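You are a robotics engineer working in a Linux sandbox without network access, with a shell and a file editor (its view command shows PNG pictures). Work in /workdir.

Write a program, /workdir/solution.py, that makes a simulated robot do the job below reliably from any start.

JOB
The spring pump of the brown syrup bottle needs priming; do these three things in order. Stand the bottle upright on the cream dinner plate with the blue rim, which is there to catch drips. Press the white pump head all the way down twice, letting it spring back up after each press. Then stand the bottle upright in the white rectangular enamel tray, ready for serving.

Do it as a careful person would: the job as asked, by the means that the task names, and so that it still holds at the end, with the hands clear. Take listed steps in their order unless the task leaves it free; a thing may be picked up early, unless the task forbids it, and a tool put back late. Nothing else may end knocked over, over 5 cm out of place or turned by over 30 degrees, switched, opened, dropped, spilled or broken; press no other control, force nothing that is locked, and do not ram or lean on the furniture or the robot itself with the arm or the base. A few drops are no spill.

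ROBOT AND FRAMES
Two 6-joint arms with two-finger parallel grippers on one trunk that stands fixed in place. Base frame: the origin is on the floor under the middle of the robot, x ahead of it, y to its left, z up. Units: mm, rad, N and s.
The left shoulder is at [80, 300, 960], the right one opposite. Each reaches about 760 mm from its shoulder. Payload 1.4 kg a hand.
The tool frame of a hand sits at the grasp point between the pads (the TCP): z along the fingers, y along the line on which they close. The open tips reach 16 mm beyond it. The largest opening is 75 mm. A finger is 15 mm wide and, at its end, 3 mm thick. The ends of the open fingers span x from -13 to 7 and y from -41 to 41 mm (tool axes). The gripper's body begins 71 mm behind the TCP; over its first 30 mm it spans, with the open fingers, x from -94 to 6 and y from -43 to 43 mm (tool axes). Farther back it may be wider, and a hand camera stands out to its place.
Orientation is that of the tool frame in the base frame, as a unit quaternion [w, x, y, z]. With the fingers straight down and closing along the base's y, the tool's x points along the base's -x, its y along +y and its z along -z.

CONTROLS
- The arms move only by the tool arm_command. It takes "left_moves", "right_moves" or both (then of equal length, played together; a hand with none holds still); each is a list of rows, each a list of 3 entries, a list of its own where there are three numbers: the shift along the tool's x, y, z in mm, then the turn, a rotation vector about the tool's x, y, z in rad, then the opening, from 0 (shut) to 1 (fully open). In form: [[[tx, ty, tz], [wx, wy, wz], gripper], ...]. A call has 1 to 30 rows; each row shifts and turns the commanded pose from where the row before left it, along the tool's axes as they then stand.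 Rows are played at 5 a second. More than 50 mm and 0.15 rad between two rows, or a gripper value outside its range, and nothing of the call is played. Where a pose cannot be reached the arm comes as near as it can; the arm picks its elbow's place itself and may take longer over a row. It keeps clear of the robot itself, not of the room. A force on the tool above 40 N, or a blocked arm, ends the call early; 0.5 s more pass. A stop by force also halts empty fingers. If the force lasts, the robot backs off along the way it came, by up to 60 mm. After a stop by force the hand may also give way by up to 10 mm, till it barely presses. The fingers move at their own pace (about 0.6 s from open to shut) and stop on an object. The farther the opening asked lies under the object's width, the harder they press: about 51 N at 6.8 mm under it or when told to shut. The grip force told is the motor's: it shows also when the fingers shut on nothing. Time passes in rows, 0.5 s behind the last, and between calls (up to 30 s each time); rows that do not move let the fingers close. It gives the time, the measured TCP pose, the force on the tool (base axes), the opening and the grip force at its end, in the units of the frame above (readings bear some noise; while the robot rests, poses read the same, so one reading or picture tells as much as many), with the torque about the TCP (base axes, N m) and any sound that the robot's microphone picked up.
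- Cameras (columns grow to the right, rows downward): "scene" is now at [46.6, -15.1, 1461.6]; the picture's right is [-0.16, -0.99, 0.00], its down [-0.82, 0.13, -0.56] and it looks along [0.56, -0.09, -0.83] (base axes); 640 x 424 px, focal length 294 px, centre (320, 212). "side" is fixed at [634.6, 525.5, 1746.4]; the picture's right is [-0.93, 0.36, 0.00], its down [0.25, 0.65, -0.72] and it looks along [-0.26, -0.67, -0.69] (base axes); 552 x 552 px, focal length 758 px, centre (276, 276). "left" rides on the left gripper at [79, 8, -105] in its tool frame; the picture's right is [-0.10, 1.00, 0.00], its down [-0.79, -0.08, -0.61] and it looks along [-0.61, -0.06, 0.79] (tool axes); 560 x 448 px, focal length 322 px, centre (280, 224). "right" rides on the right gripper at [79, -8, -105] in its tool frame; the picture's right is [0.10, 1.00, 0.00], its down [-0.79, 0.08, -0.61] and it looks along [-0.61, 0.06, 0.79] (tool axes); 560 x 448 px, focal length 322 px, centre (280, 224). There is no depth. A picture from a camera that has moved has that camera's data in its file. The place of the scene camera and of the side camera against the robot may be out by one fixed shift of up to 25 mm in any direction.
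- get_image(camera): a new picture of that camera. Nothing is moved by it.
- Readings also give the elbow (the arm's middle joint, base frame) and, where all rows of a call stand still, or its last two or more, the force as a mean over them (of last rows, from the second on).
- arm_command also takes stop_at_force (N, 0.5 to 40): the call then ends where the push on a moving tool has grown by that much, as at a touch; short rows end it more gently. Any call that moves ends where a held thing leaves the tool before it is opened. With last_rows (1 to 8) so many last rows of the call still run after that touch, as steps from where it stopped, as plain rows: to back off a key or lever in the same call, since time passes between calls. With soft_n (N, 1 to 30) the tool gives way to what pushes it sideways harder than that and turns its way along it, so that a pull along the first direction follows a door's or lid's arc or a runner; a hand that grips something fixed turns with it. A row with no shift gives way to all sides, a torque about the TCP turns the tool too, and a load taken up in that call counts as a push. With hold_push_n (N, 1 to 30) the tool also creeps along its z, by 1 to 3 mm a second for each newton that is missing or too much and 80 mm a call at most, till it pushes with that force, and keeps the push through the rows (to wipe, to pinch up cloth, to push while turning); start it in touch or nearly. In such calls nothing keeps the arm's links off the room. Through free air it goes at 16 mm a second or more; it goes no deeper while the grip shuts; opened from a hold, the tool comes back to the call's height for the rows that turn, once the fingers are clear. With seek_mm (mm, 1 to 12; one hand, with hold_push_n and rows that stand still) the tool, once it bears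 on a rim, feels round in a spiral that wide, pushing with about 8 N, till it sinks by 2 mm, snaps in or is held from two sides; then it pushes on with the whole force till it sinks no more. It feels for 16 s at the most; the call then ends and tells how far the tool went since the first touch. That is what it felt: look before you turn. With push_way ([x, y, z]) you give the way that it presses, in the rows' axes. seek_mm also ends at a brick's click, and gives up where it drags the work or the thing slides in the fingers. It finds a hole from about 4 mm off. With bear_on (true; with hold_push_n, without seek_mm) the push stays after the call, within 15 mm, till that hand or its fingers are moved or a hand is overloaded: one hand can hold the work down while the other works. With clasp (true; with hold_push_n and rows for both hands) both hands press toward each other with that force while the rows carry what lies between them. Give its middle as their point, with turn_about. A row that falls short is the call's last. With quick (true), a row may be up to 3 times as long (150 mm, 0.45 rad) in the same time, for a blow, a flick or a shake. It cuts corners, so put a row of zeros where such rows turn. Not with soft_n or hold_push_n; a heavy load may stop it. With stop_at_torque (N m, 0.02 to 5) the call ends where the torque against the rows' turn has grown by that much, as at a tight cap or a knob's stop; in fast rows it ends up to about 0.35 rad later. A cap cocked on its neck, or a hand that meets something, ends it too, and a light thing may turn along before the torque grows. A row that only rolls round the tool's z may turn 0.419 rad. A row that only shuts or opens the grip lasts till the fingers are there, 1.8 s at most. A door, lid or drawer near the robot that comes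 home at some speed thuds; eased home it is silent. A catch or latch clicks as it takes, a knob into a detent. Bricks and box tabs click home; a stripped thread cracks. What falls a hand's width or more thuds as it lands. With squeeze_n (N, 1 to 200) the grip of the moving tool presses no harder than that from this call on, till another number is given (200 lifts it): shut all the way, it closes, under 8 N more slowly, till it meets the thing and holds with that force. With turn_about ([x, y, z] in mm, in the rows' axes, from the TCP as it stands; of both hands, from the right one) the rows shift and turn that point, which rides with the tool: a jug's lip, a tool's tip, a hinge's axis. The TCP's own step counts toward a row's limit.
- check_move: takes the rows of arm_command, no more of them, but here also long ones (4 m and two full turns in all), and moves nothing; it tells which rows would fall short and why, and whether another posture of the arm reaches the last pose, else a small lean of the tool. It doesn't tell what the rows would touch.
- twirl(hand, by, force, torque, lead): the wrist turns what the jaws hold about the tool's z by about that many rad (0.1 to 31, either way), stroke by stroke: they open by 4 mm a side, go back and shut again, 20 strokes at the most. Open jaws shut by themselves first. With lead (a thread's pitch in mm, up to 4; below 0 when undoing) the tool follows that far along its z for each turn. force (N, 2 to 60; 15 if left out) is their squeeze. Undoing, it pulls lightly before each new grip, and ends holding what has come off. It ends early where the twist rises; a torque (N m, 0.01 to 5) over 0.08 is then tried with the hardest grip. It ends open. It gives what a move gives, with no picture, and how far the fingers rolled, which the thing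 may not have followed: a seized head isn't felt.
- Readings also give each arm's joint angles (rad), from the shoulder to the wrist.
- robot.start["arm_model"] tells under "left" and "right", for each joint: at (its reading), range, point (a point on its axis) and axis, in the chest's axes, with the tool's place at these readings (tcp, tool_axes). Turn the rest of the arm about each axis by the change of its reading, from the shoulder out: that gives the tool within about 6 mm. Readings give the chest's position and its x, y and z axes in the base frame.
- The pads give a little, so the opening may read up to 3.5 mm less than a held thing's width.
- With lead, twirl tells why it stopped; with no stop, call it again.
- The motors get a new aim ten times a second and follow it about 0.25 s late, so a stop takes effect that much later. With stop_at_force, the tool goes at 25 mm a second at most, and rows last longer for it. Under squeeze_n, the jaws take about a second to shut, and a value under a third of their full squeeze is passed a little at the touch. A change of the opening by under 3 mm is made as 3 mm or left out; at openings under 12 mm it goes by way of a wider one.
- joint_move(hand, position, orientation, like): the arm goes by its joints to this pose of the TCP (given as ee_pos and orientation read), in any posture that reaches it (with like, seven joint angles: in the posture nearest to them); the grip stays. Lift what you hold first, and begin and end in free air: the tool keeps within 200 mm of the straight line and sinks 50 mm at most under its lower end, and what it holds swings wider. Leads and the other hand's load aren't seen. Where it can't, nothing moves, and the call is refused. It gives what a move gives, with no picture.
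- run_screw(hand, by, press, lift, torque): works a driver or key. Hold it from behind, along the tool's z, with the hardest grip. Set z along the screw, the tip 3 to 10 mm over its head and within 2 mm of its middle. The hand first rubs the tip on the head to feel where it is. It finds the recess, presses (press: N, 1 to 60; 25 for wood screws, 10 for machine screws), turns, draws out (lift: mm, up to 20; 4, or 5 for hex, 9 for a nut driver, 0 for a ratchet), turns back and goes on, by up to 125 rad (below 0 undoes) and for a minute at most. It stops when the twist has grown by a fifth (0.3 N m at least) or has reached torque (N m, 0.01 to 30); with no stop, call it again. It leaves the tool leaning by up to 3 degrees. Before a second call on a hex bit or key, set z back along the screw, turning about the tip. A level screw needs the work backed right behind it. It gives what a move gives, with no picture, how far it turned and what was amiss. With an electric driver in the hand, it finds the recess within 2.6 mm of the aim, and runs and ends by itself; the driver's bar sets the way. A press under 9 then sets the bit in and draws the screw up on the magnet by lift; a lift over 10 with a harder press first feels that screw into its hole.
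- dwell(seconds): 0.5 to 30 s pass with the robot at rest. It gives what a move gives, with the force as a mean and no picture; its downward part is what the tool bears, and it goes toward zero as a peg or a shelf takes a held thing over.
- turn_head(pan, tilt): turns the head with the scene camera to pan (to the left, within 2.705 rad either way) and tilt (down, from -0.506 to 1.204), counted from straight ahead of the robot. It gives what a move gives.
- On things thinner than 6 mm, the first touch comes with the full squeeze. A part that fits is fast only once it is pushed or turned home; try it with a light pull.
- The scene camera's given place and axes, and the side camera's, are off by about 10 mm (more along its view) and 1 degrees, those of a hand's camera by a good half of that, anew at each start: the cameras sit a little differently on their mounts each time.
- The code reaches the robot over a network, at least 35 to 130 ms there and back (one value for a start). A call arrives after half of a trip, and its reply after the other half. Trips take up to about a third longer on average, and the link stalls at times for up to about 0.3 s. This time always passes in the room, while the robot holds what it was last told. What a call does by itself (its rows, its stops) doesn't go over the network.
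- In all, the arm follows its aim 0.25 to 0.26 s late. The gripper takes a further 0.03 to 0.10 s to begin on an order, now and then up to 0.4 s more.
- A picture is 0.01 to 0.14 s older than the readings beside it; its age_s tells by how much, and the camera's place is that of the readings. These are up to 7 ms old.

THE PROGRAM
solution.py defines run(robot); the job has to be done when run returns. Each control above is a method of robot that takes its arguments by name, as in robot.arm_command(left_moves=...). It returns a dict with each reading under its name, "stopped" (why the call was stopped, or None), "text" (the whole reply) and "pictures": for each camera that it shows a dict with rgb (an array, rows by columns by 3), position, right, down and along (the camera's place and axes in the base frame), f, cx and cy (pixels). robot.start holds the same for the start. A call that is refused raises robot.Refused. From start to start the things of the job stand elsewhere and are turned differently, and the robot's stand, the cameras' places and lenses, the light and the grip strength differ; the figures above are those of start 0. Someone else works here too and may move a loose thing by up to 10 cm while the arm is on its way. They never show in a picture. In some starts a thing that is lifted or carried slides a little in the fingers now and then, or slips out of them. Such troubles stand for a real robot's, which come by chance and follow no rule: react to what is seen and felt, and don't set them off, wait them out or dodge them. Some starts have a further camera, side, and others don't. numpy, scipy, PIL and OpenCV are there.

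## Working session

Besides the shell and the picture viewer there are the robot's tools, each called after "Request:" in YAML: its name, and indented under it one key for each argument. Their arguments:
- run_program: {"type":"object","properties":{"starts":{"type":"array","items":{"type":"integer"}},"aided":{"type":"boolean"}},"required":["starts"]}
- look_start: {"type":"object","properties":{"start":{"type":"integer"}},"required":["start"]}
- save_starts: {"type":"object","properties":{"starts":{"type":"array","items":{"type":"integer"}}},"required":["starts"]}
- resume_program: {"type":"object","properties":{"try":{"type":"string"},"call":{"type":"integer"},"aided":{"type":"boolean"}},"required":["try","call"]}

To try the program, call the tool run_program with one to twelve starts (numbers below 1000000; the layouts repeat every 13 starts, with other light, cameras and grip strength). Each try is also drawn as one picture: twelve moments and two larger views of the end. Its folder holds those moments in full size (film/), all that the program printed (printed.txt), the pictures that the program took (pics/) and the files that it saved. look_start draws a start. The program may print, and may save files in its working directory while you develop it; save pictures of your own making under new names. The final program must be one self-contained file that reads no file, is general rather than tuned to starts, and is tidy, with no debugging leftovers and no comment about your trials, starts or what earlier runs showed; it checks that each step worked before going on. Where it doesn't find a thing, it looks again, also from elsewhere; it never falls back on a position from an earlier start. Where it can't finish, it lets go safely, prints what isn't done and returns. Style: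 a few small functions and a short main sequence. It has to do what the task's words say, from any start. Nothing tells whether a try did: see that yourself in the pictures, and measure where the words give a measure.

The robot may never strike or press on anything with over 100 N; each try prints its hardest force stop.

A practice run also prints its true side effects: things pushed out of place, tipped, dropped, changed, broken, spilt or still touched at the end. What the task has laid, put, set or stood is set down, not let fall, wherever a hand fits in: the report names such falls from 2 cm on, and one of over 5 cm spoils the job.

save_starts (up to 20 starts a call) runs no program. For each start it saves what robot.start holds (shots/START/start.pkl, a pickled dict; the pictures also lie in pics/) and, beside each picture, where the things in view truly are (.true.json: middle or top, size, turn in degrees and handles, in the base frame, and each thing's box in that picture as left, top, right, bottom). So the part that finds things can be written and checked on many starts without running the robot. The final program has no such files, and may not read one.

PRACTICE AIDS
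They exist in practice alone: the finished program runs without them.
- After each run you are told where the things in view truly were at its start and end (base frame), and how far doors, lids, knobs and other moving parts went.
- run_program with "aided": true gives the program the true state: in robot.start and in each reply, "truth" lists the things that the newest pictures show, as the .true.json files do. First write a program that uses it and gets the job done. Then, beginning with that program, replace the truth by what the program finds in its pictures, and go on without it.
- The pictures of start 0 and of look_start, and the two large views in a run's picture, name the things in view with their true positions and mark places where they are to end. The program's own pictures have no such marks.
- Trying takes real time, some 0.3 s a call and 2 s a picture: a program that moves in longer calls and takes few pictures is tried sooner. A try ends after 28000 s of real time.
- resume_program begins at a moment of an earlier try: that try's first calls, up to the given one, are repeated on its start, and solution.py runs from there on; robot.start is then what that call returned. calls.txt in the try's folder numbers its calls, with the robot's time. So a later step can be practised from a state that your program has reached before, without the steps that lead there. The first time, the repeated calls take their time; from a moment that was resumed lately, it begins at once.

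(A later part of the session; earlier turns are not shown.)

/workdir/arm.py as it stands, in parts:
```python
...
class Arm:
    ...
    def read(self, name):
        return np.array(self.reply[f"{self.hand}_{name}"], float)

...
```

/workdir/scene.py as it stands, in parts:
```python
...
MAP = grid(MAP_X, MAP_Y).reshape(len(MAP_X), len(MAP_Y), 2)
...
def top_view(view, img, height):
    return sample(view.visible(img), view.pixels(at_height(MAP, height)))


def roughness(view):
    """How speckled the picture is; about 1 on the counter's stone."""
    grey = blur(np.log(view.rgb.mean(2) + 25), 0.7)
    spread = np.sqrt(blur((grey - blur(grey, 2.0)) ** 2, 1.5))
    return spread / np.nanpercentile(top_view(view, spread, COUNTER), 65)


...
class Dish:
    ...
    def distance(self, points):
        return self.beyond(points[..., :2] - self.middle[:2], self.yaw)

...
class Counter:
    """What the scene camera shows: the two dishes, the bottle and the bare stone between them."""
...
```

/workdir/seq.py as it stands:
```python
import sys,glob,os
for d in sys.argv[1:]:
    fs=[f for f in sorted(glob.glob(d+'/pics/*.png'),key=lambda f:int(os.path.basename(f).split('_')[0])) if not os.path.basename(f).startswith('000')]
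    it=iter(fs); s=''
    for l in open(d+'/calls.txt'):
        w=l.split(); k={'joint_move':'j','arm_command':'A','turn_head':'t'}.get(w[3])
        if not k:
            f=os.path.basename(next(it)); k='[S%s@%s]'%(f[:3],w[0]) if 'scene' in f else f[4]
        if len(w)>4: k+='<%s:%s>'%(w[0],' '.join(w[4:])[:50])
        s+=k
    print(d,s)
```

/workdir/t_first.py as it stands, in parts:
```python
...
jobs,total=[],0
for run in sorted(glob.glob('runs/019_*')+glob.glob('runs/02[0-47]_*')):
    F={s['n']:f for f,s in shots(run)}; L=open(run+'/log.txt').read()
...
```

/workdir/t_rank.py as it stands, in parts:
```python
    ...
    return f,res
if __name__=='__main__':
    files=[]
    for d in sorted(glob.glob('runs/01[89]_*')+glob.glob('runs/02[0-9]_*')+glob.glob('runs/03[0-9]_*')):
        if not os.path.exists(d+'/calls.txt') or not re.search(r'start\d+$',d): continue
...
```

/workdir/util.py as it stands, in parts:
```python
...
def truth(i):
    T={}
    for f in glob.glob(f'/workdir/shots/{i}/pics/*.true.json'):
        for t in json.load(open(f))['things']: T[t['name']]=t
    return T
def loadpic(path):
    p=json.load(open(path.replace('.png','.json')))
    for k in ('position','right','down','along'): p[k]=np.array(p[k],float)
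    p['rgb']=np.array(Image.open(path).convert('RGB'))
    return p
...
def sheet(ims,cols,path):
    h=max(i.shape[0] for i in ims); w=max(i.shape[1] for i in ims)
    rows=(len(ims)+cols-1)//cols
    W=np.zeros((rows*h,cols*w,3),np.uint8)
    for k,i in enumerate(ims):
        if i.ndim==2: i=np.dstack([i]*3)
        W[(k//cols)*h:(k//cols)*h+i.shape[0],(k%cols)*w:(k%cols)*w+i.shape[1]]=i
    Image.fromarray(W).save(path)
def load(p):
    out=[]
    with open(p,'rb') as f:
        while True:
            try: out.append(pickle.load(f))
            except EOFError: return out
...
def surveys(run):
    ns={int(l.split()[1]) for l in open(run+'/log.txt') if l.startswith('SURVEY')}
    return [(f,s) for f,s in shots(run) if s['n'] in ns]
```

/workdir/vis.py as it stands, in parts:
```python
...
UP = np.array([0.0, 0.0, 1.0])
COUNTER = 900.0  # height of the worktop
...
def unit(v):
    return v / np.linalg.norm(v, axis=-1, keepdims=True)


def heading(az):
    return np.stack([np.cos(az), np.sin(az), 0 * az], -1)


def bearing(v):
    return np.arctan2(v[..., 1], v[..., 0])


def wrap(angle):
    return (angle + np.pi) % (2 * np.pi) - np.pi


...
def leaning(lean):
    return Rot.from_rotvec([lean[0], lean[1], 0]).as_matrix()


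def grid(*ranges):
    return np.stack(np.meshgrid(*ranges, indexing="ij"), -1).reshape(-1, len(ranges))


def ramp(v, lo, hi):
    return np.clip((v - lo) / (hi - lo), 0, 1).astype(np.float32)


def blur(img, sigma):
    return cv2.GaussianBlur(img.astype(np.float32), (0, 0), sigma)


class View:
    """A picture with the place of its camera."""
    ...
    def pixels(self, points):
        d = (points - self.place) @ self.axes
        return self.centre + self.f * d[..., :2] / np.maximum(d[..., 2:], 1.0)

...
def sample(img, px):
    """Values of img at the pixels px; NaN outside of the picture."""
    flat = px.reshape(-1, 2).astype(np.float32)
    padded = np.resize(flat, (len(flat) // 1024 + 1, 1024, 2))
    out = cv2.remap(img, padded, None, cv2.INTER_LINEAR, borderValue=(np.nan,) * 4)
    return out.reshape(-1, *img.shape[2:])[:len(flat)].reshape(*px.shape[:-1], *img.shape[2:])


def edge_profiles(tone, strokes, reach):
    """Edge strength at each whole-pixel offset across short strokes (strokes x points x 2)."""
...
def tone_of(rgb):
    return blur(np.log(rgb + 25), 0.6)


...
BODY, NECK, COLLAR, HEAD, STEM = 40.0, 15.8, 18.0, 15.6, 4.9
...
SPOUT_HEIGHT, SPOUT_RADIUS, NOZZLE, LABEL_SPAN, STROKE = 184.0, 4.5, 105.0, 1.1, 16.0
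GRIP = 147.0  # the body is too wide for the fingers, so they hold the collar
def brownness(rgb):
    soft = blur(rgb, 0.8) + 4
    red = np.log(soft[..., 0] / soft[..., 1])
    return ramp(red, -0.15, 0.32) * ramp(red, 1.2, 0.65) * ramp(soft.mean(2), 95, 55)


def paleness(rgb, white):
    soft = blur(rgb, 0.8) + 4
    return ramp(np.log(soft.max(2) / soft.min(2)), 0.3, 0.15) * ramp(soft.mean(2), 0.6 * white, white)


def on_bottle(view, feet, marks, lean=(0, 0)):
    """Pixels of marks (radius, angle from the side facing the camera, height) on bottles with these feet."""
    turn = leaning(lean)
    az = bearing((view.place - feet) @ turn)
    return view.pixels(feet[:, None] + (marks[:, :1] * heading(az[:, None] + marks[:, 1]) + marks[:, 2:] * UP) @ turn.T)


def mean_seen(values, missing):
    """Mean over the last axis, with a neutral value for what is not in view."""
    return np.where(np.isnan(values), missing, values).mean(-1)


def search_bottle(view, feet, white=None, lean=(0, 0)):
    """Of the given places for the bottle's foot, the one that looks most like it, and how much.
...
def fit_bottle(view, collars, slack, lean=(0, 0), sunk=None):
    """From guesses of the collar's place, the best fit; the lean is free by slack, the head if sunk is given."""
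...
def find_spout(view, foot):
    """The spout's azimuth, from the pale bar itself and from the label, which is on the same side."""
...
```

Request:
run_program:
  starts: [136,137,138,139,140,141,142,143,144,145,146,147]

```text
start 136: the program ran to its end; ended at 177 s after 219 calls; force stops 0; side effects: none; picture: runs/031_start136/film.png
truly, at the start (base frame, mm): cocoa syrup bottle middle [632.0, -68.0, 977.0], turned -88.0 degrees; dirty plate middle [561.0, -295.0, 912.0], turned -92.0 degrees; syrup pump middle [609.0, -69.0, 1080.0], slid to -0.0 (shut 0.0, open 16.0); enamel tray middle [527.0, 213.0, 915.0], turned -103.0 degrees; top kitchen drawer middle [610.0, 473.0, 752.0], slid to 0.0 (shut 0.0, open 432.0); right window cupboard door middle [408.0, -404.0, 504.0], turned to 0.0 degrees (shut 0.0, open 88.0)
truly, at the end (base frame, mm): cocoa syrup bottle middle [518.0, 196.0, 981.0], turned -109.0 degrees; dirty plate middle [561.0, -295.0, 912.0], turned -92.0 degrees; syrup pump middle [496.0, 204.0, 1084.0], slid to -0.0 (shut 0.0, open 16.0); enamel tray middle [527.0, 213.0, 915.0], turned -103.0 degrees
truly, parts that move: syrup pump slides from 0 (shut) to 16 (open) mm: -0 at the start, -0 to 16 on the way, -0 at the end; top kitchen drawer slides from 0 (shut) to 432 (open) mm: 0 at the start, 0 to 0 on the way, 0 at the end; right window cupboard door turns from 0 (shut) to 88 (open) degrees: 0 at the start, 0 to 0 on the way, 0 at the end
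The bottle is primed and stands in the tray.

start 137: the program ran to its end; ended at 280 s after 310 calls; force stops 0; side effects: none; picture: runs/031_start137/film.png
truly, at the start (base frame, mm): cocoa syrup bottle middle [463.0, -53.0, 977.0], turned 86.0 degrees; dirty plate middle [581.0, -341.0, 912.0], turned -166.0 degrees; syrup pump middle [486.0, -55.0, 1080.0], slid to -0.0 (shut 0.0, open 16.0); enamel tray middle [515.0, 361.0, 915.0], turned -119.0 degrees; right window cupboard door middle [408.0, -304.0, 504.0], turned to 0.0 degrees (shut 0.0, open 88.0); top kitchen drawer middle [610.0, 573.0, 752.0], slid to 0.0 (shut 0.0, open 432.0); left window cupboard door middle [408.0, 139.0, 503.0], turned to 0.0 degrees (shut 0.0, open 100.0)
truly, at the end (base frame, mm): cocoa syrup bottle middle [512.0, 357.0, 981.0], turned 126.0 degrees; dirty plate middle [581.0, -341.0, 912.0], turned -167.0 degrees; syrup pump middle [531.0, 371.0, 1084.0], slid to -0.0 (shut 0.0, open 16.0); enamel tray middle [515.0, 361.0, 915.0], turned -119.0 degrees
truly, parts that move: syrup pump slides from 0 (shut) to 16 (open) mm: -0 at the start, -0 to 16 on the way, -0 at the end; right window cupboard door turns from 0 (shut) to 88 (open) degrees: 0 at the start, 0 to 0 on the way, 0 at the end; top kitchen drawer slides from 0 (shut) to 432 (open) mm: 0 at the start, 0 to 0 on the way, 0 at the end; left window cupboard door turns from 0 (shut) to 100 (open) degrees: 0 at the start, 0 to 0 on the way, 0 at the end
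Setback: the bottle has been moved.
The bottle is primed and stands in the tray.

start 138: the program ran to its end; ended at 172 s after 213 calls; force stops 0; side effects: none; picture: runs/031_start138/film.png
truly, at the start (base frame, mm): cocoa syrup bottle middle [413.0, -80.0, 977.0], turned -163.0 degrees; dirty plate middle [431.0, -315.0, 912.0], turned 98.0 degrees; syrup pump middle [406.0, -58.0, 1080.0], slid to -0.0 (shut 0.0, open 16.0); enamel tray middle [459.0, 268.0, 915.0], turned 115.0 degrees; white tub middle [672.0, 110.0, 925.0], turned -90.0 degrees
truly, at the end (base frame, mm): cocoa syrup bottle middle [472.0, 260.0, 981.0], turned -128.0 degrees; dirty plate middle [431.0, -315.0, 912.0], turned 98.0 degrees; syrup pump middle [454.0, 274.0, 1084.0], slid to -0.0 (shut 0.0, open 16.0); enamel tray middle [459.0, 268.0, 915.0], turned 115.0 degrees
truly, parts that move: syrup pump slides from 0 (shut) to 16 (open) mm: -0 at the start, -0 to 16 on the way, -0 at the end; top kitchen drawer slides from 0 (shut) to 432 (open) mm: 0 at the start, 0 to 0 on the way, 0 at the end
The bottle is primed and stands in the tray.

start 139: the program ran to its end; ended at 221 s after 265 calls; force stops 0; side effects: none; picture: runs/031_start139/film.png
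truly, at the start (base frame, mm): cocoa syrup bottle middle [472.0, 55.0, 977.0], turned 19.0 degrees; dirty plate middle [467.0, -273.0, 912.0], turned -82.0 degrees; syrup pump middle [479.0, 33.0, 1080.0], slid to -0.0 (shut 0.0, open 16.0); enamel tray middle [502.0, 351.0, 915.0], turned -31.0 degrees; left window cupboard door middle [408.0, 189.0, 503.0], turned to 0.0 degrees (shut 0.0, open 100.0); right window cupboard door middle [408.0, -254.0, 504.0], turned to 0.0 degrees (shut 0.0, open 88.0)
truly, at the end (base frame, mm): cocoa syrup bottle middle [492.0, 344.0, 981.0], turned 14.0 degrees; dirty plate middle [467.0, -273.0, 912.0], turned -82.0 degrees; syrup pump middle [498.0, 322.0, 1084.0], slid to -0.0 (shut 0.0, open 16.0); enamel tray middle [502.0, 351.0, 915.0], turned -31.0 degrees
truly, parts that move: syrup pump slides from 0 (shut) to 16 (open) mm: -0 at the start, -0 to 16 on the way, -0 at the end; left window cupboard door turns from 0 (shut) to 100 (open) degrees: 0 at the start, 0 to 0 on the way, 0 at the end; right window cupboard door turns from 0 (shut) to 88 (open) degrees: 0 at the start, 0 to 0 on the way, 0 at the end; top kitchen drawer slides from 0 (shut) to 432 (open) mm: 0 at the start, 0 to 0 on the way, 0 at the end
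Setback: the bottle may have been moved.
The bottle is primed and stands in the tray.

start 140: the program ran to its end; ended at 233 s after 280 calls; force stops 0; side effects: none; picture: runs/031_start140/film.png
truly, at the start (base frame, mm): cocoa syrup bottle middle [504.0, 22.0, 977.0], turned -137.0 degrees; dirty plate middle [542.0, -326.0, 912.0], turned -62.0 degrees; syrup pump middle [488.0, 39.0, 1080.0], slid to -0.0 (shut 0.0, open 16.0); enamel tray middle [572.0, 254.0, 915.0], turned 12.0 degrees; left window cupboard door middle [408.0, 239.0, 503.0], turned to 0.0 degrees (shut 0.0, open 100.0); right window cupboard door middle [408.0, -204.0, 504.0], turned to 0.0 degrees (shut 0.0, open 88.0)
truly, at the end (base frame, mm): cocoa syrup bottle middle [546.0, 247.0, 981.0], turned -144.0 degrees; dirty plate middle [542.0, -326.0, 912.0], turned -62.0 degrees; syrup pump middle [533.0, 266.0, 1084.0], slid to -0.0 (shut 0.0, open 16.0); enamel tray middle [572.0, 253.0, 915.0], turned 12.0 degrees
truly, parts that move: syrup pump slides from 0 (shut) to 16 (open) mm: -0 at the start, -0 to 16 on the way, -0 at the end; left window cupboard door turns from 0 (shut) to 100 (open) degrees: 0 at the start, 0 to 0 on the way, 0 at the end; right window cupboard door turns from 0 (shut) to 88 (open) degrees: 0 at the start, 0 to 0 on the way, 0 at the end
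The bottle is primed and stands in the tray.

start 141: the program ran to its end; ended at 523 s after 589 calls; force stops 0; side effects: none; picture: runs/031_start141/film.png
truly, at the start (base frame, mm): cocoa syrup bottle middle [541.0, -45.0, 977.0], turned 65.0 degrees; dirty plate middle [689.0, -293.0, 912.0], turned 30.0 degrees; syrup pump middle [562.0, -55.0, 1080.0], slid to -0.0 (shut 0.0, open 16.0); enamel tray middle [592.0, 277.0, 915.0], turned 9.0 degrees; right window cupboard door middle [508.0, -304.0, 504.0], turned to 0.0 degrees (shut 0.0, open 88.0)
truly, at the end (base frame, mm): cocoa syrup bottle middle [577.0, 274.0, 981.0], turned 127.0 degrees; dirty plate middle [689.0, -293.0, 912.0], turned 30.0 degrees; syrup pump middle [595.0, 288.0, 1084.0], slid to -0.0 (shut 0.0, open 16.0); enamel tray middle [592.0, 277.0, 915.0], turned 9.0 degrees
truly, parts that move: syrup pump slides from 0 (shut) to 16 (open) mm: -0 at the start, -0 to 16 on the way, -0 at the end; right window cupboard door turns from 0 (shut) to 88 (open) degrees: 0 at the start, 0 to 0 on the way, 0 at the end; top kitchen drawer slides from 0 (shut) to 432 (open) mm: 0 at the start, 0 to 0 on the way, 0 at the end
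Setback: stopped (right hand): the arm was blocked (hand on something outside); the commanded pose is now the measured one.
Setback: the hand's camera does not make out the bottle.
The bottle is primed and stands in the tray.

start 142: the program ran to its end; ended at 181 s after 224 calls; force stops 0; side effects: none; picture: runs/031_start142/film.png
truly, at the start (base frame, mm): cocoa syrup bottle middle [662.0, 89.0, 977.0], turned 22.0 degrees; dirty plate middle [434.0, -157.0, 912.0], turned -75.0 degrees; syrup pump middle [670.0, 68.0, 1080.0], slid to -0.0 (shut 0.0, open 16.0); enamel tray middle [473.0, 210.0, 915.0], turned -72.0 degrees; dirty mug middle [771.0, -230.0, 948.0], turned 180.0 degrees; kitchen roll middle [830.0, -390.0, 1015.0], turned -90.0 degrees; tin of board oil middle [810.0, -50.0, 911.0], turned -90.0 degrees
truly, at the end (base frame, mm): cocoa syrup bottle middle [465.0, 210.0, 981.0], turned 11.0 degrees; dirty plate middle [434.0, -157.0, 912.0], turned -75.0 degrees; syrup pump middle [469.0, 187.0, 1084.0], slid to -0.0 (shut 0.0, open 16.0); enamel tray middle [473.0, 210.0, 915.0], turned -72.0 degrees
truly, parts that move: syrup pump slides from 0 (shut) to 16 (open) mm: -0 at the start, -0 to 16 on the way, -0 at the end
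The bottle is primed and stands in the tray.

start 143: the program ran to its end; ended at 223 s after 280 calls; force stops 0; side effects: none; picture: runs/031_start143/film.png
truly, at the start (base frame, mm): cocoa syrup bottle middle [421.0, -81.0, 977.0], turned -73.0 degrees; dirty plate middle [505.0, -417.0, 912.0], turned 173.0 degrees; syrup pump middle [399.0, -88.0, 1080.0], slid to -0.0 (shut 0.0, open 16.0); enamel tray middle [496.0, 88.0, 915.0], turned -7.0 degrees
truly, at the end (base frame, mm): cocoa syrup bottle middle [490.0, 81.0, 981.0], turned 51.0 degrees; dirty plate middle [505.0, -417.0, 912.0], turned 173.0 degrees; syrup pump middle [508.0, 67.0, 1084.0], slid to -0.0 (shut 0.0, open 16.0); enamel tray middle [496.0, 88.0, 915.0], turned -7.0 degrees
truly, parts that move: syrup pump slides from 0 (shut) to 16 (open) mm: -0 at the start, -0 to 16 on the way, -0 at the end
The bottle is primed and stands in the tray.

start 144: the program ran to its end; ended at 337 s after 388 calls; force stops 0; side effects: none; picture: runs/031_start144/film.png
truly, at the start (base frame, mm): cocoa syrup bottle middle [504.0, -47.0, 977.0], turned -62.0 degrees; dirty plate middle [584.0, -318.0, 912.0], turned 125.0 degrees; syrup pump middle [484.0, -58.0, 1080.0], slid to -0.0 (shut 0.0, open 16.0); enamel tray middle [496.0, 313.0, 915.0], turned -51.0 degrees; left window cupboard door middle [408.0, 239.0, 503.0], turned to 0.0 degrees (shut 0.0, open 100.0); right window cupboard door middle [408.0, -204.0, 504.0], turned to 0.0 degrees (shut 0.0, open 88.0)
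truly, at the end (base frame, mm): cocoa syrup bottle middle [494.0, 316.0, 981.0], turned 12.0 degrees; dirty plate middle [584.0, -318.0, 912.0], turned 125.0 degrees; syrup pump middle [499.0, 293.0, 1084.0], slid to -0.0 (shut 0.0, open 16.0); enamel tray middle [496.0, 313.0, 915.0], turned -51.0 degrees
truly, parts that move: syrup pump slides from 0 (shut) to 16 (open) mm: -0 at the start, -0 to 16 on the way, -0 at the end; left window cupboard door turns from 0 (shut) to 100 (open) degrees: 0 at the start, 0 to 0 on the way, 0 at the end; right window cupboard door turns from 0 (shut) to 88 (open) degrees: 0 at the start, 0 to 0 on the way, 0 at the end
The bottle is primed and stands in the tray.

start 145: the program ran to its end; ended at 245 s after 280 calls; force stops 0; side effects: none; picture: runs/031_start145/film.png
truly, at the start (base frame, mm): cocoa syrup bottle middle [501.0, 35.0, 977.0], turned 20.0 degrees; dirty plate middle [606.0, -176.0, 912.0], turned 163.0 degrees; syrup pump middle [509.0, 13.0, 1080.0], slid to -0.0 (shut 0.0, open 16.0); enamel tray middle [494.0, 437.0, 915.0], turned -83.0 degrees; right window cupboard door middle [408.0, -304.0, 504.0], turned to 0.0 degrees (shut 0.0, open 88.0); left window cupboard door middle [408.0, 139.0, 503.0], turned to 0.0 degrees (shut 0.0, open 100.0); top kitchen drawer middle [610.0, 573.0, 752.0], slid to 0.0 (shut 0.0, open 432.0)
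truly, at the end (base frame, mm): cocoa syrup bottle middle [493.0, 434.0, 981.0], turned 146.0 degrees; dirty plate middle [606.0, -176.0, 912.0], turned 163.0 degrees; syrup pump middle [505.0, 454.0, 1084.0], slid to -0.0 (shut 0.0, open 16.0); enamel tray middle [494.0, 437.0, 915.0], turned -83.0 degrees
truly, parts that move: syrup pump slides from 0 (shut) to 16 (open) mm: -0 at the start, -0 to 16 on the way, -0 at the end; right window cupboard door turns from 0 (shut) to 88 (open) degrees: 0 at the start, 0 to 0 on the way, 0 at the end; left window cupboard door turns from 0 (shut) to 100 (open) degrees: 0 at the start, 0 to 0 on the way, 0 at the end; top kitchen drawer slides from 0 (shut) to 432 (open) mm: 0 at the start, 0 to 0 on the way, 0 at the end
The bottle is primed and stands in the tray.

start 146: the program ran to its end; ended at 184 s after 238 calls; force stops 0; side effects: none; picture: runs/031_start146/film.png
truly, at the start (base frame, mm): cocoa syrup bottle middle [485.0, 40.0, 977.0], turned -147.0 degrees; dirty plate middle [600.0, -278.0, 912.0], turned 91.0 degrees; syrup pump middle [473.0, 59.0, 1080.0], slid to -0.0 (shut 0.0, open 16.0); enamel tray middle [473.0, 305.0, 915.0], turned -72.0 degrees; right window cupboard door middle [408.0, -304.0, 504.0], turned to 0.0 degrees (shut 0.0, open 88.0); left window cupboard door middle [408.0, 139.0, 503.0], turned to 0.0 degrees (shut 0.0, open 100.0)
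truly, at the end (base frame, mm): cocoa syrup bottle middle [491.0, 266.0, 981.0], turned -141.0 degrees; dirty plate middle [600.0, -278.0, 912.0], turned 91.0 degrees; syrup pump middle [477.0, 284.0, 1084.0], slid to -0.0 (shut 0.0, open 16.0); enamel tray middle [473.0, 305.0, 915.0], turned -72.0 degrees
truly, parts that move: syrup pump slides from 0 (shut) to 16 (open) mm: -0 at the start, -0 to 16 on the way, -0 at the end; right window cupboard door turns from 0 (shut) to 88 (open) degrees: 0 at the start, 0 to 0 on the way, 0 at the end; left window cupboard door turns from 0 (shut) to 100 (open) degrees: 0 at the start, 0 to 0 on the way, 0 at the end; shutter crank turns from 0 (shut) to 3600 (open) degrees: 2614.7 at the start, 2614.7 to 2614.7 on the way, 2614.7 at the end; top kitchen drawer slides from 0 (shut) to 432 (open) mm: 0 at the start, 0 to 0 on the way, 0 at the end
The bottle is primed and stands in the tray.

start 147: the program ran to its end; ended at 188 s after 236 calls; force stops 0; side effects: none; picture: runs/031_start147/film.png
truly, at the start (base frame, mm): cocoa syrup bottle middle [608.0, -24.0, 977.0], turned 89.0 degrees; dirty plate middle [473.0, -305.0, 912.0], turned 95.0 degrees; syrup pump middle [631.0, -24.0, 1080.0], slid to -0.0 (shut 0.0, open 16.0); enamel tray middle [459.0, 285.0, 915.0], turned 43.0 degrees; top kitchen drawer middle [560.0, 523.0, 752.0], slid to 0.0 (shut 0.0, open 432.0)
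truly, at the end (base frame, mm): cocoa syrup bottle middle [444.0, 277.0, 981.0], turned 95.0 degrees; dirty plate middle [473.0, -305.0, 912.0], turned 95.0 degrees; syrup pump middle [467.0, 279.0, 1084.0], slid to -0.0 (shut 0.0, open 16.0); enamel tray middle [459.0, 285.0, 915.0], turned 43.0 degrees
truly, parts that move: syrup pump slides from 0 (shut) to 16 (open) mm: -0 at the start, -0 to 16 on the way, -0 at the end; top kitchen drawer slides from 0 (shut) to 432 (open) mm: 0 at the start, 0 to 0 on the way, 0 at the end
The bottle is primed and stands in the tray.
```

```bash
cd /workdir; export OMP_NUM_THREADS=1 OPENBLAS_NUM_THREADS=1; python3 t_story.py runs/031_start*
python3 t_strokes.py m1.png runs/031_start13[6-9] runs/031_start14[02] | tr '\n' ' '; python3 t_strokes.py m2.png runs/031_start14[34567] runs/031_start141 | tr '\n' ' '; python3 seq.py runs/031_start141; python3 -c "
import cv2,numpy as np; cv2.imwrite('m1.png',np.hstack([cv2.imread('m1.png'),cv2.imread('m2.png')]))"
```

```text
031_start136 carry>plate; PRESSx2(off 16, nozzle -23); carry>tray
031_start137 abort(moved 67); carry>plate; PRESSx2(off 15, nozzle -22); carry; carry+slide>tray
031_start138 carry>plate; PRESSx2(off 16, nozzle -18); carry>tray
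031_start139 abort(moved 64); carry>plate; PRESSx2(off 21, nozzle -28); carry>tray
031_start140 carry>plate; carry>plate; PRESSx2(off 4, nozzle -11); carry>tray
031_start141 carry>plate; PRESSx1(off 6, nozzle -13); carry>plate; carry>plate; carry>plate; carry; abort(moved 380); carry>plate; PRESSx1(off 13, nozzle -20); carry; carry>tray
031_start142 carry>plate; PRESSx2(off 16, nozzle -23); carry>tray
031_start143 carry; carry>plate; PRESSx2(off 10, nozzle -16); carry>tray
031_start144 carry; carry>plate; carry>plate; PRESSx2(off 20, nozzle -27); carry; carry>tray
031_start145 carry>plate; PRESSx2(off 13, nozzle -17); carry; carry>tray
031_start146 carry>plate; PRESSx2(off 15, nozzle -21); carry>tray
031_start147 carry>plate; PRESSx2(off 8, nozzle -13); carry>tray
runs/031_start136 [(13, 35), (14, 36)] runs/031_start137 [(10, 29), (12, 30)] runs/031_start138 [(12, 24), (11, 25)] runs/031_start139 [(14, 26), (12, 23)] runs/031_start140 [(12, 33), (12, 31)] runs/031_start142 [(12, 32), (15, 35)] runs/031_start143 [(12, 29), (12, 25)] runs/031_start144 [(13, 35), (14, 34)] runs/031_start145 [(13, 34), (14, 36)] runs/031_start146 [(12, 34), (13, 33)] runs/031_start147 [(11, 30), (13, 32)] runs/031_start141 [(12, 38), (13, 29)] runs/031_start141 jjt[S004@4]rjrjjrjjjrjjrjjrjrAjjjjjjjjjjjjjjjjjjjjjj[S052@46]jjjjjjjjjjjjAAjjjjjj[S076@67][S077@68]jjjrAjjrjjrjjrjrjrjrjrjrjrjrjrjrjrjrjjAAjjjjjj[S130@115]jjjrjjrjjrjjrjrAjjjjjjjjjjjjjj[S165@146]jjjjjjjjjjjjjAAjjjjjj[S189@168]jjjrjjrjjrjrjrAjjjjjjjjjjjjjjjjjjj[S227@203]jjjjjjjjjjjjAAjjjjjj[S249@224]jjjrjjrjjrjrjrAjjjjjjjjjjjjjjjjjj[S285@258]jjjjjjjjjjjjjAAjjjjjj[S308@280]jjjrjjrjjrjrjrAjjjjjjjjjjjjjjjjjjjj[S346@316]jjjjjjjjjjjjAAjjjjjj[S368@337]jjjrrjAAjjj[S381@349]jjjrjjrjjrjjrjrAjjjjjjjjjjjjjjjjjj[S417@384]jjjjjjjjjjjjjAAjjjjjj[S440@406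]jjjrAjjjrjjrjjrjrjrjrjrjrjrjrjrjrjrjrjrjjjjjjrjAAjjjjjj[S498@462][S499@463]jjjrjjrjjrjjrjrAjjjjjjjjjjjjjjjjjjjjjjjj[S541@504]jjjjjjjjjjjjAAjjjjjj[S562@525]ljljjljjljjljjljlAjjjjjjjjjjjjjjjjjjjjjjjj[S606@568]jjjjjjjjjjjjAAjjjjjj[S627@589]
```

View /workdir/m1.png

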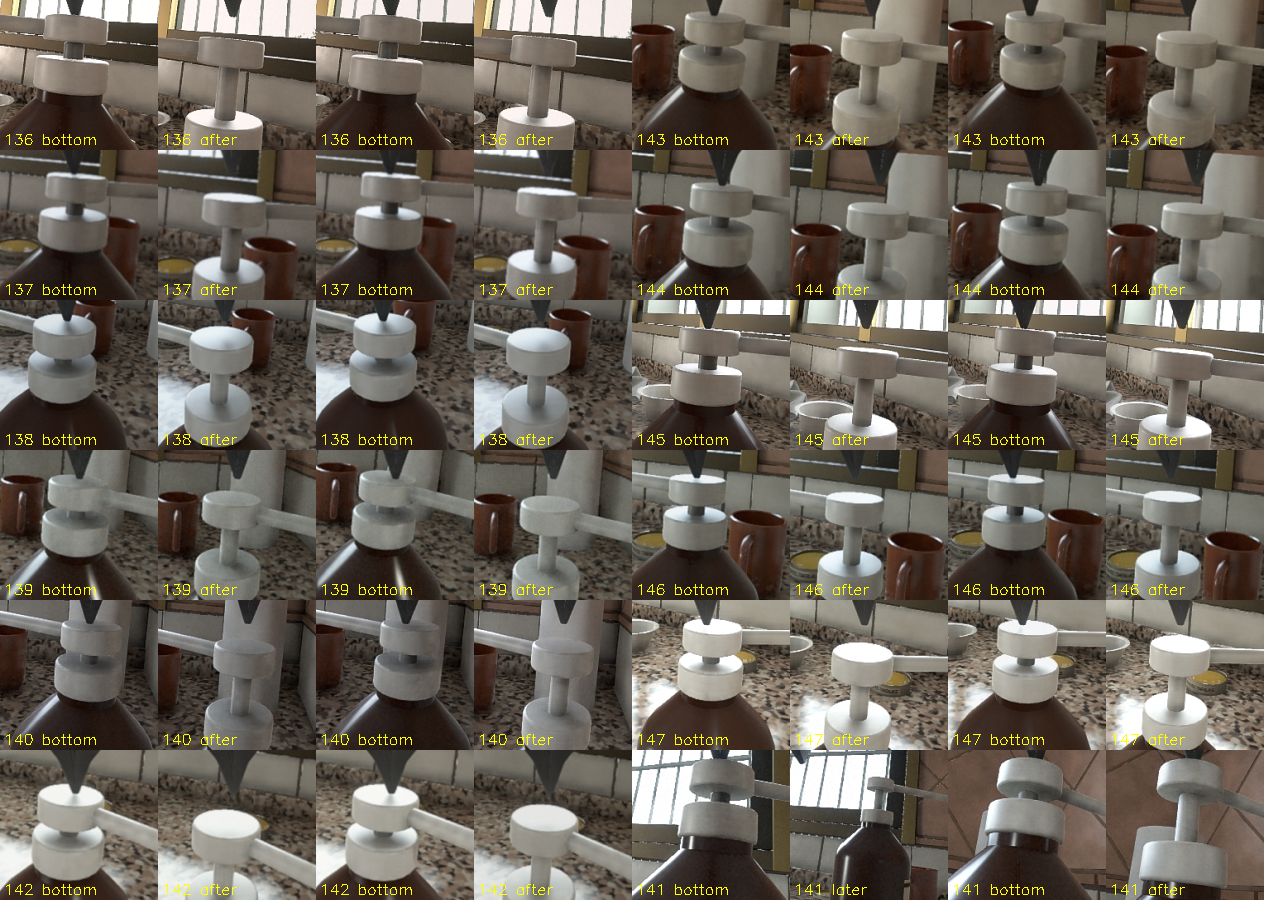

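```bash
cd /workdir && cat > t_141.py <<'E'
for f in ('vis','scene'): exec(open(f+'.py').read())
from util import *
np.set_printoptions(precision=0,suppress=True)
def log(*a):
    if 'bottle' in a[0]: print('  ',*a[1:3],end=' ')
keep=log_curve=log_survey=log=log
def log_curve(s): pass
def log_survey(s): pass
c=Counter(None); ims=[]
for k in (77,130,189,249,308,368,381,440):
    p=loadpic('runs/031_start141/pics/%03d_scene.png'%k); v=View(p); m=c.read(v)
    print(k,m,c.foot,'spout %.0f'%np.degrees(c.spout),'off %.0f nozzle %.0f'%(c.plate.distance(c.foot)+112,c.plate.distance(c.foot+105*heading(c.spout))))
    im=cv2.resize(p['rgb'],None,fx=2,fy=2,interpolation=cv2.INTER_CUBIC)
    for q in (c.foot,c.foot+184*UP+105*heading(c.spout)): cv2.circle(im,tuple((2*v.pixels(q)+0.5).round().astype(int).tolist()),4,(0,255,0),1)
    ims.append(im[200:480,680:995] if k!=368 else cv2.resize(im[130:620,420:971],(315,280),interpolation=cv2.INTER_AREA))
sheet(ims,4,'m1.png')
E
python3 t_141.py
```

```text
   [ 710. -324.  900.] score 2.67 sup 0.71 77 None [ 701. -321.  905.] spout -42 off 7 nozzle -14
   [ 710. -324.  900.] score 2.55 sup 0.67 130 None [ 703. -322.  905.] spout -42 off 4 nozzle -11
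   [ 700. -316.  900.] score 2.52 sup 0.70 189 None [ 691. -313.  905.] spout 144 off 19 nozzle 12
   [ 705. -332.  900.] score 2.54 sup 0.67 249 None [ 699. -331.  905.] spout -112 off 10 nozzle 1
   [ 710. -320.  900.] score 2.62 sup 0.70 308 None [ 704. -318.  905.] spout 144 off 7 nozzle -1
   [380. -92. 900.] score 2.33 sup 0.48 368 None [397. -97. 900.] spout 12 off 383 nozzle 211
   [ 705. -336.  900.] score 2.33 sup 0.68 381 None [ 697. -332.  905.] spout -130 off 12 nozzle 5
   [ 715. -320.  900.] score 2.50 sup 0.67 440 None [ 706. -314.  905.] spout -82 off 11 nozzle -18
```

View /workdir/m1.png

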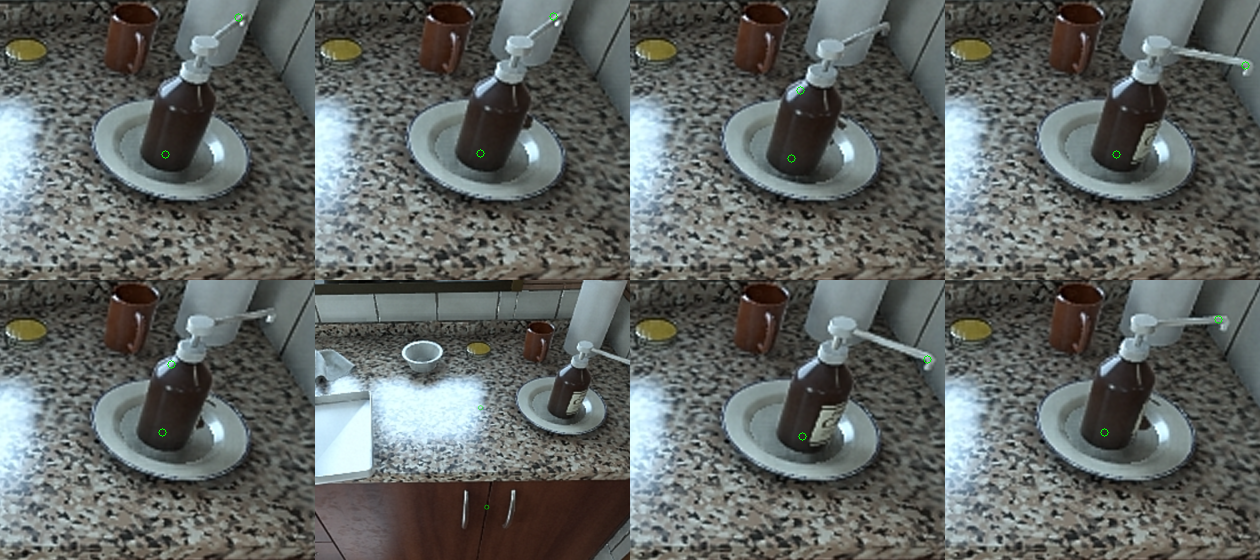

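```bash
cd /workdir; cat > t_cast.py <<'E'
import sys,re,os,glob,pickle
for f in ('vis','scene'): exec(open(f+'.py').read())
from util import *
from multiprocessing import Pool
np.set_printoptions(precision=2,suppress=True,linewidth=200)
def log(*a): pass
keep=log_survey=log
CURVE=[]
def log_curve(s): CURVE.append(s)
def cases():
    out=[]
    for run in sorted(glob.glob('runs/019_*')+glob.glob('runs/02[0-47]_*')):
        S=surveys(run); seen=set()
        for f,s in S:
            t=s['true']['cocoa syrup bottle']; key=(round(t['centre'][0]/20),round(t['centre'][1]/20),round(t['yaw']/15))
            if key not in seen and t['tilt']<3: seen.add(key); out.append((f,np.array(t['centre'][:2]),t['yaw']-90))
    for run in sorted(glob.glob('runs/02[56]_*')+glob.glob('runs/03[0-9]_*')):
        n=int(run.split('start')[1]); t=truth(n%13)['cocoa syrup bottle']
        if os.path.exists(run+'/pics/004_scene.png'): out.append((run+'/pics/004_scene.png',np.array(t['centre'][:2]),t['yaw']-90))
    for k,a in ((77,-42),(130,-42),(189,-55),(249,-112),(308,-74),(368,-130),(381,-130),(440,-82)):
        out.append(('runs/031_start141/pics/%03d_scene.png'%k,np.array([690,-310.]),a))
    return out
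def stone(v):
    return np.nanmedian(top_view(v,blur(v.rgb,2.5),COUNTER)[(abs(MAP-[640,0])<[150,400]).all(-1)],0)
FEET=grid(np.arange(340, 820, 5.0), np.arange(-620, 620, 4.0), [COUNTER])
def one(a):
    (f,xy,az),mode=a; v=View(loadpic(f)); s=stone(v)
    if mode=='hue': v.rgb=v.rgb*(REF/REF.mean()/(s/s.mean())).astype(np.float32)
    if mode=='all': v.rgb=v.rgb*(REF/s).astype(np.float32)
    near=np.linalg.norm(FEET[:,:2]-xy,axis=1)<70
    foot,good=search_bottle(v,FEET[near],200); ff,bad=search_bottle(v,FEET[~near&(np.linalg.norm(FEET-foot,axis=1)>70)],200)
    fit=fit_bottle(v,[foot+GRIP*UP],0.02); fb=fit_bottle(v,[ff+GRIP*UP],0.02)
    find_spout(v,fit.collar-GRIP*leaning(fit.lean)[:,2]); c=CURVE[-1]; off=abs(wrap(np.radians(np.arange(-180,180,2)-az)))
    return f,good,bad,fit.support,fb.support,c[off<0.2].max()-c[off>0.5].max(),np.degrees(off[c.argmax()])
C=cases()
S=np.array([stone(View(loadpic(f))) for f,_,_ in C]); REF=np.median(S,0)
if __name__=='__main__':
    print(len(C),'ref',REF,'mean',np.percentile(S.mean(1),[0,5,95,100]),'r/g',np.percentile(S[:,0]/S[:,1],[0,5,50,95,100]),'b/g',np.percentile(S[:,2]/S[:,1],[0,5,50,95,100]),'141',S[-1])
    for mode in sys.argv[1:]:
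        with Pool(2) as p: R=p.map(one,[(c,mode) for c in C])
        A=np.array([r[1:] for r in R]); q=[0,1,5,50]
        print(mode,'score',np.percentile(A[:,0],q),'margin',np.percentile(A[:,0]-A[:,1],q),'sup',np.percentile(A[:,2],q),'false sup',np.percentile(A[:,3],[100,99,95,50]),'\n   spout margin',np.percentile(A[:,4],q),'err',np.percentile(A[:,5],[100,99,95,50]),[(R[i][0][5:].replace('pics/','')[:-10],round(float(A[i,4]),2)) for i in np.argsort(A[:,4])[:4]],flush=True)
E
export OMP_NUM_THREADS=1 OPENBLAS_NUM_THREADS=1; time python3 t_cast.py none hue all
```

```text
239 ref [161.92 160.   149.51] mean [102.23 126.   195.04 210.64] r/g [0.89 0.94 1.03 1.07 1.09] b/g [0.87 0.9  0.94 0.99 1.06] 141 [153.86 173.43 182.82]
none score [2.25 2.34 2.59 3.12] margin [-0.    0.18  0.69  1.26] sup [0.52 0.54 0.59 0.69] false sup [0.65 0.62 0.6  0.44] 
   spout margin [-0.48 -0.27  0.05  0.91] err [173.   149.44   6.     1.  ] [('020_start37/407', -0.48), ('021_start43/252', -0.36), ('021_start45/288', -0.3), ('031_start141/308', -0.23)]
hue score [2.24 2.54 2.65 3.11] margin [0.37 0.53 0.7  1.25] sup [0.52 0.54 0.59 0.69] false sup [0.66 0.63 0.6  0.44] 
   spout margin [-0.57 -0.23  0.06  0.92] err [173.   144.62   6.     1.  ] [('020_start37/407', -0.57), ('021_start45/288', -0.28), ('021_start43/252', -0.25), ('022_start53/441', -0.19)]
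all score [2.45 2.49 2.68 3.07] margin [0.32 0.49 0.74 1.24] sup [0.52 0.54 0.6  0.69] false sup [0.65 0.63 0.6  0.44] 
   spout margin [-0.24 -0.08  0.04  0.97] err [156.    93.62   6.2    1.  ] [('020_start27/144', -0.24), ('022_start53/441', -0.19), ('021_start27/161', -0.1), ('020_start27/529', -0.06)]
real	5m0.233s
user	8m41.291s
sys	0m57.693s
```

```bash
cd /workdir && cat > t_cast2.py <<'E'
import sys; sys.argv=sys.argv[:1]+sys.argv[1:]
src=open('t_cast.py').read(); exec(src[:src.index('def one(')])
C=cases()
def stone(v):
    rough=top_view(v,roughness(v),COUNTER)>0.8
    return np.median(top_view(v,blur(v.rgb,2.5),COUNTER)[rough&(abs(MAP-[640,0])<[150,500]).all(-1)],0)
def prep(c):
    f,xy,az=c; v=View(loadpic(f)); s=stone(v); v.rgb=v.rgb*(np.array([140,132,120])/s).astype(np.float32)
    foot,good=search_bottle(v,FEET[np.linalg.norm(FEET[:,:2]-xy,axis=1)<70],200); fit=fit_bottle(v,[foot+GRIP*UP],0.02)
    return f,az,s,fit.collar-GRIP*leaning(fit.lean)[:,2]
with Pool(2) as p: P=p.map(prep,C)
pickle.dump(P,open('spout_cases.pkl','wb'))
S=np.array([p[2] for p in P]); print(np.median(S,0),np.percentile(S.mean(1),[0,5,95,100]),np.percentile(S[:,0]/S[:,1],[0,5,50,95,100]),np.percentile(S[:,2]/S[:,1],[0,5,50,95,100]))
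E
cat > t_cast3.py <<'E'
src=open('t_cast.py').read(); exec(src[:src.index('def cases(')])
P=pickle.load(open('spout_cases.pkl','rb')); REF=np.median([p[2] for p in P],0); AZ=np.radians(np.arange(-180,180,2))
R=[]
for f,az,s,foot in P:
    v=View(loadpic(f)); v.rgb=v.rgb*(REF/s).astype(np.float32); a=find_spout(v,foot); c=CURVE[-1]; off=abs(wrap(AZ-np.radians(az)))
    R.append((c[off<0.2].max()-c[off>0.5].max(),np.degrees(off[c.argmax()]),f,az,AZ[np.where(off>0.5,c,-9).argmax()],foot,s))
R.sort(key=lambda r:r[0]); print('margin',np.percentile([r[0] for r in R],[0,1,2,5,10,50]),'wrong',sum(r[1]>15 for r in R),'of',len(R)); ims=[]
for m,e,f,az,rival,foot,s in R[:8]:
    v=View(loadpic(f)); im=cv2.resize(np.clip(v.rgb*REF/s,0,255).astype(np.uint8),None,fx=2.5,fy=2.5,interpolation=cv2.INTER_CUBIC)
    for a,col in ((np.radians(az),(0,255,0)),(rival,(255,0,0))): cv2.circle(im,tuple((2.5*v.pixels(foot+184*UP+105*heading(a))+0.75).round().astype(int).tolist()),4,col,1)
    x,y=(2.5*v.pixels(foot+120*UP)).astype(int); t=np.ascontiguousarray(im[max(y-150,0):y+110,x-155:x+155]); cv2.putText(t,'%.2f %s'%(m,f[5:].replace('pics/','')[:-10]),(3,252),0,0.45,(255,255,0),1); ims.append(t)
sheet(ims,4,'m1.png')
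E
export OMP_NUM_THREADS=1 OPENBLAS_NUM_THREADS=1; python3 t_cast2.py; python3 t_cast3.py
```

```text
[118.78 108.9   97.14] [ 84.1   88.49 132.08 157.31] [0.94 1.   1.1  1.15 1.17] [0.82 0.85 0.9  0.95 0.99]
margin [-0.26 -0.06 -0.01  0.12  0.25  0.9 ] wrong 6 of 239
```

View /workdir/m1.png

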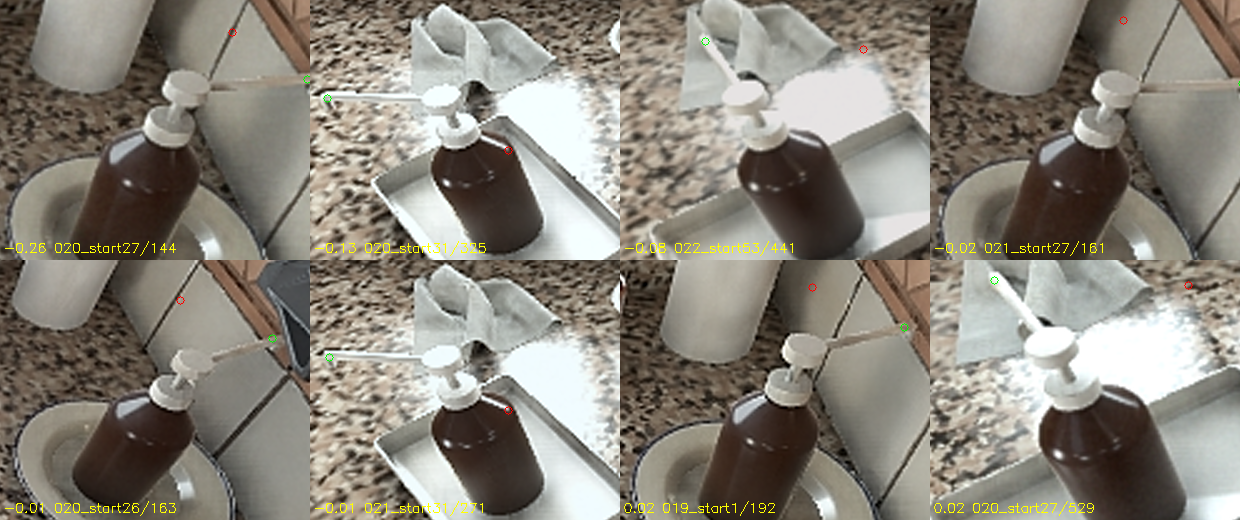

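```bash
cd /workdir && cat > t_cast4.py <<'E'
src=open('t_cast.py').read(); exec(src[:src.index('def cases(')])
P=pickle.load(open('spout_cases.pkl','rb')); REF=np.array([119,109,97.]); AZ=np.radians(np.arange(-180,180,2))
F=[]
for f,az,s,foot in P:
    view=View(loadpic(f)); view.rgb=view.rgb*(REF/s).astype(np.float32)
    azimuths, turns = AZ, np.linspace(-1.25, 1.25, 21)
    marks = on_bottle(view, foot[None], grid([BODY - 1], turns, np.arange(30, 86, 5)))
    off_label = abs(wrap(bearing(view.place - foot) + turns - azimuths[:, None]))
    def agree(img):
        label = ramp(mean_seen(sample(img, marks).reshape(len(turns), -1), 0.45), 0.2, 0.7) - 0.5
        return (ramp(off_label, LABEL_SPAN + 0.15, LABEL_SPAN - 0.15) * label).mean(1)
    head = foot + SPOUT_HEIGHT * UP
    bars = view.pixels(head + heading(azimuths)[:, None] * np.linspace(24, 100, 24)[:, None])
    reach = int(view.f * SPOUT_RADIUS / np.linalg.norm(head - view.place) + 1.5)
    strength = np.nan_to_num(edge_profiles(tone_of(view.rgb), bars.reshape(-1, 12, 2), reach)[0])
    edges = (strength / (strength + 0.15)).reshape(len(azimuths), 2, -1).mean(1)
    grey=blur(np.log(view.rgb.mean(2)+25),0.6)
    line=cv2.morphologyEx(grey,cv2.MORPH_BLACKHAT,np.ones((5,5)))
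    across=unit(bars[:,-1:]-bars[:,:1])[...,::-1]*[1,-1]
    dark=np.max([mean_seen(sample(ramp(line,0,0.3),bars+k*across),0) for k in (-1,0,1)],0)
    e1,e2=edges[:, :reach].max(1),edges[:, reach + 1:].max(1)
    F.append(dict(off=abs(wrap(AZ-np.radians(az))),a0=agree(1-brownness(view.rgb)),a1=agree(ramp(blur(view.rgb[...,1],0.8),45,80)),a2=agree(ramp(blur(view.rgb[...,1],0.8),55,95)),
       p150=mean_seen(sample(paleness(view.rgb,150),bars),0),p120=mean_seen(sample(paleness(view.rgb,120),bars),0),e=e1+e2,emin=2*np.minimum(e1,e2),dark=dark,first=f.endswith('004_scene.png')))
for ex in ('3*a0+p150+e','3*a1+p150+e','3*a2+p150+e','3*a1+p120+e','3*a1+p150+e-dark','3*a1+p150+e-2*dark','3*a1+0.5*p150+e-dark','3*a1+0.5*p120+e-dark','3*a1+0.5*p150+emin-dark','3*a1+0.5*p150+e-1.5*dark','3*a1+e-1.5*dark'):
    M=[];E=[]
    for d in F:
        c=eval(ex,{},d); M.append(c[d['off']<0.2].max()-c[d['off']>0.5].max()); E.append(np.degrees(d['off'][c.argmax()]))
    print('%-28s'%ex,np.percentile(M,[0,1,2,5,10,50]),'wrong',sum(e>15 for e in E),'first min %.2f'%min(m for m,d in zip(M,F) if d['first']),'err95 %.0f'%np.percentile(E,95))
E
python3 t_cast4.py
```

```text
3*a0+p150+e                  [-0.27 -0.06 -0.01  0.12  0.25  0.9 ] wrong 6 first min 0.53 err95 4
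3*a1+p150+e                  [-0.31  0.    0.07  0.22  0.34  0.93] wrong 3 first min 0.54 err95 4
3*a2+p150+e                  [-0.36  0.    0.09  0.31  0.4   1.03] wrong 3 first min 0.54 err95 4
3*a1+p120+e                  [-0.47 -0.27  0.01  0.2   0.3   0.86] wrong 4 first min 0.53 err95 4
3*a1+p150+e-dark             [-0.42 -0.21 -0.14  0.02  0.17  0.86] wrong 11 first min -0.21 err95 13
3*a1+p150+e-2*dark           [-0.57 -0.47 -0.35 -0.18 -0.04  0.85] wrong 29 first min -0.44 err95 64
3*a1+0.5*p150+e-dark         [-0.47 -0.36 -0.18  0.01  0.14  0.78] wrong 14 first min -0.21 err95 23
3*a1+0.5*p120+e-dark         [-0.58 -0.52 -0.26 -0.02  0.11  0.77] wrong 16 first min -0.21 err95 29
3*a1+0.5*p150+emin-dark      [-0.67 -0.34 -0.14  0.01  0.12  0.81] wrong 12 first min 0.02 err95 16
3*a1+0.5*p150+e-1.5*dark     [-0.59 -0.47 -0.33 -0.08  0.03  0.8 ] wrong 23 first min -0.43 err95 37
3*a1+e-1.5*dark              [-0.87 -0.71 -0.42 -0.22 -0.01  0.74] wrong 27 first min -0.43 err95 51
```

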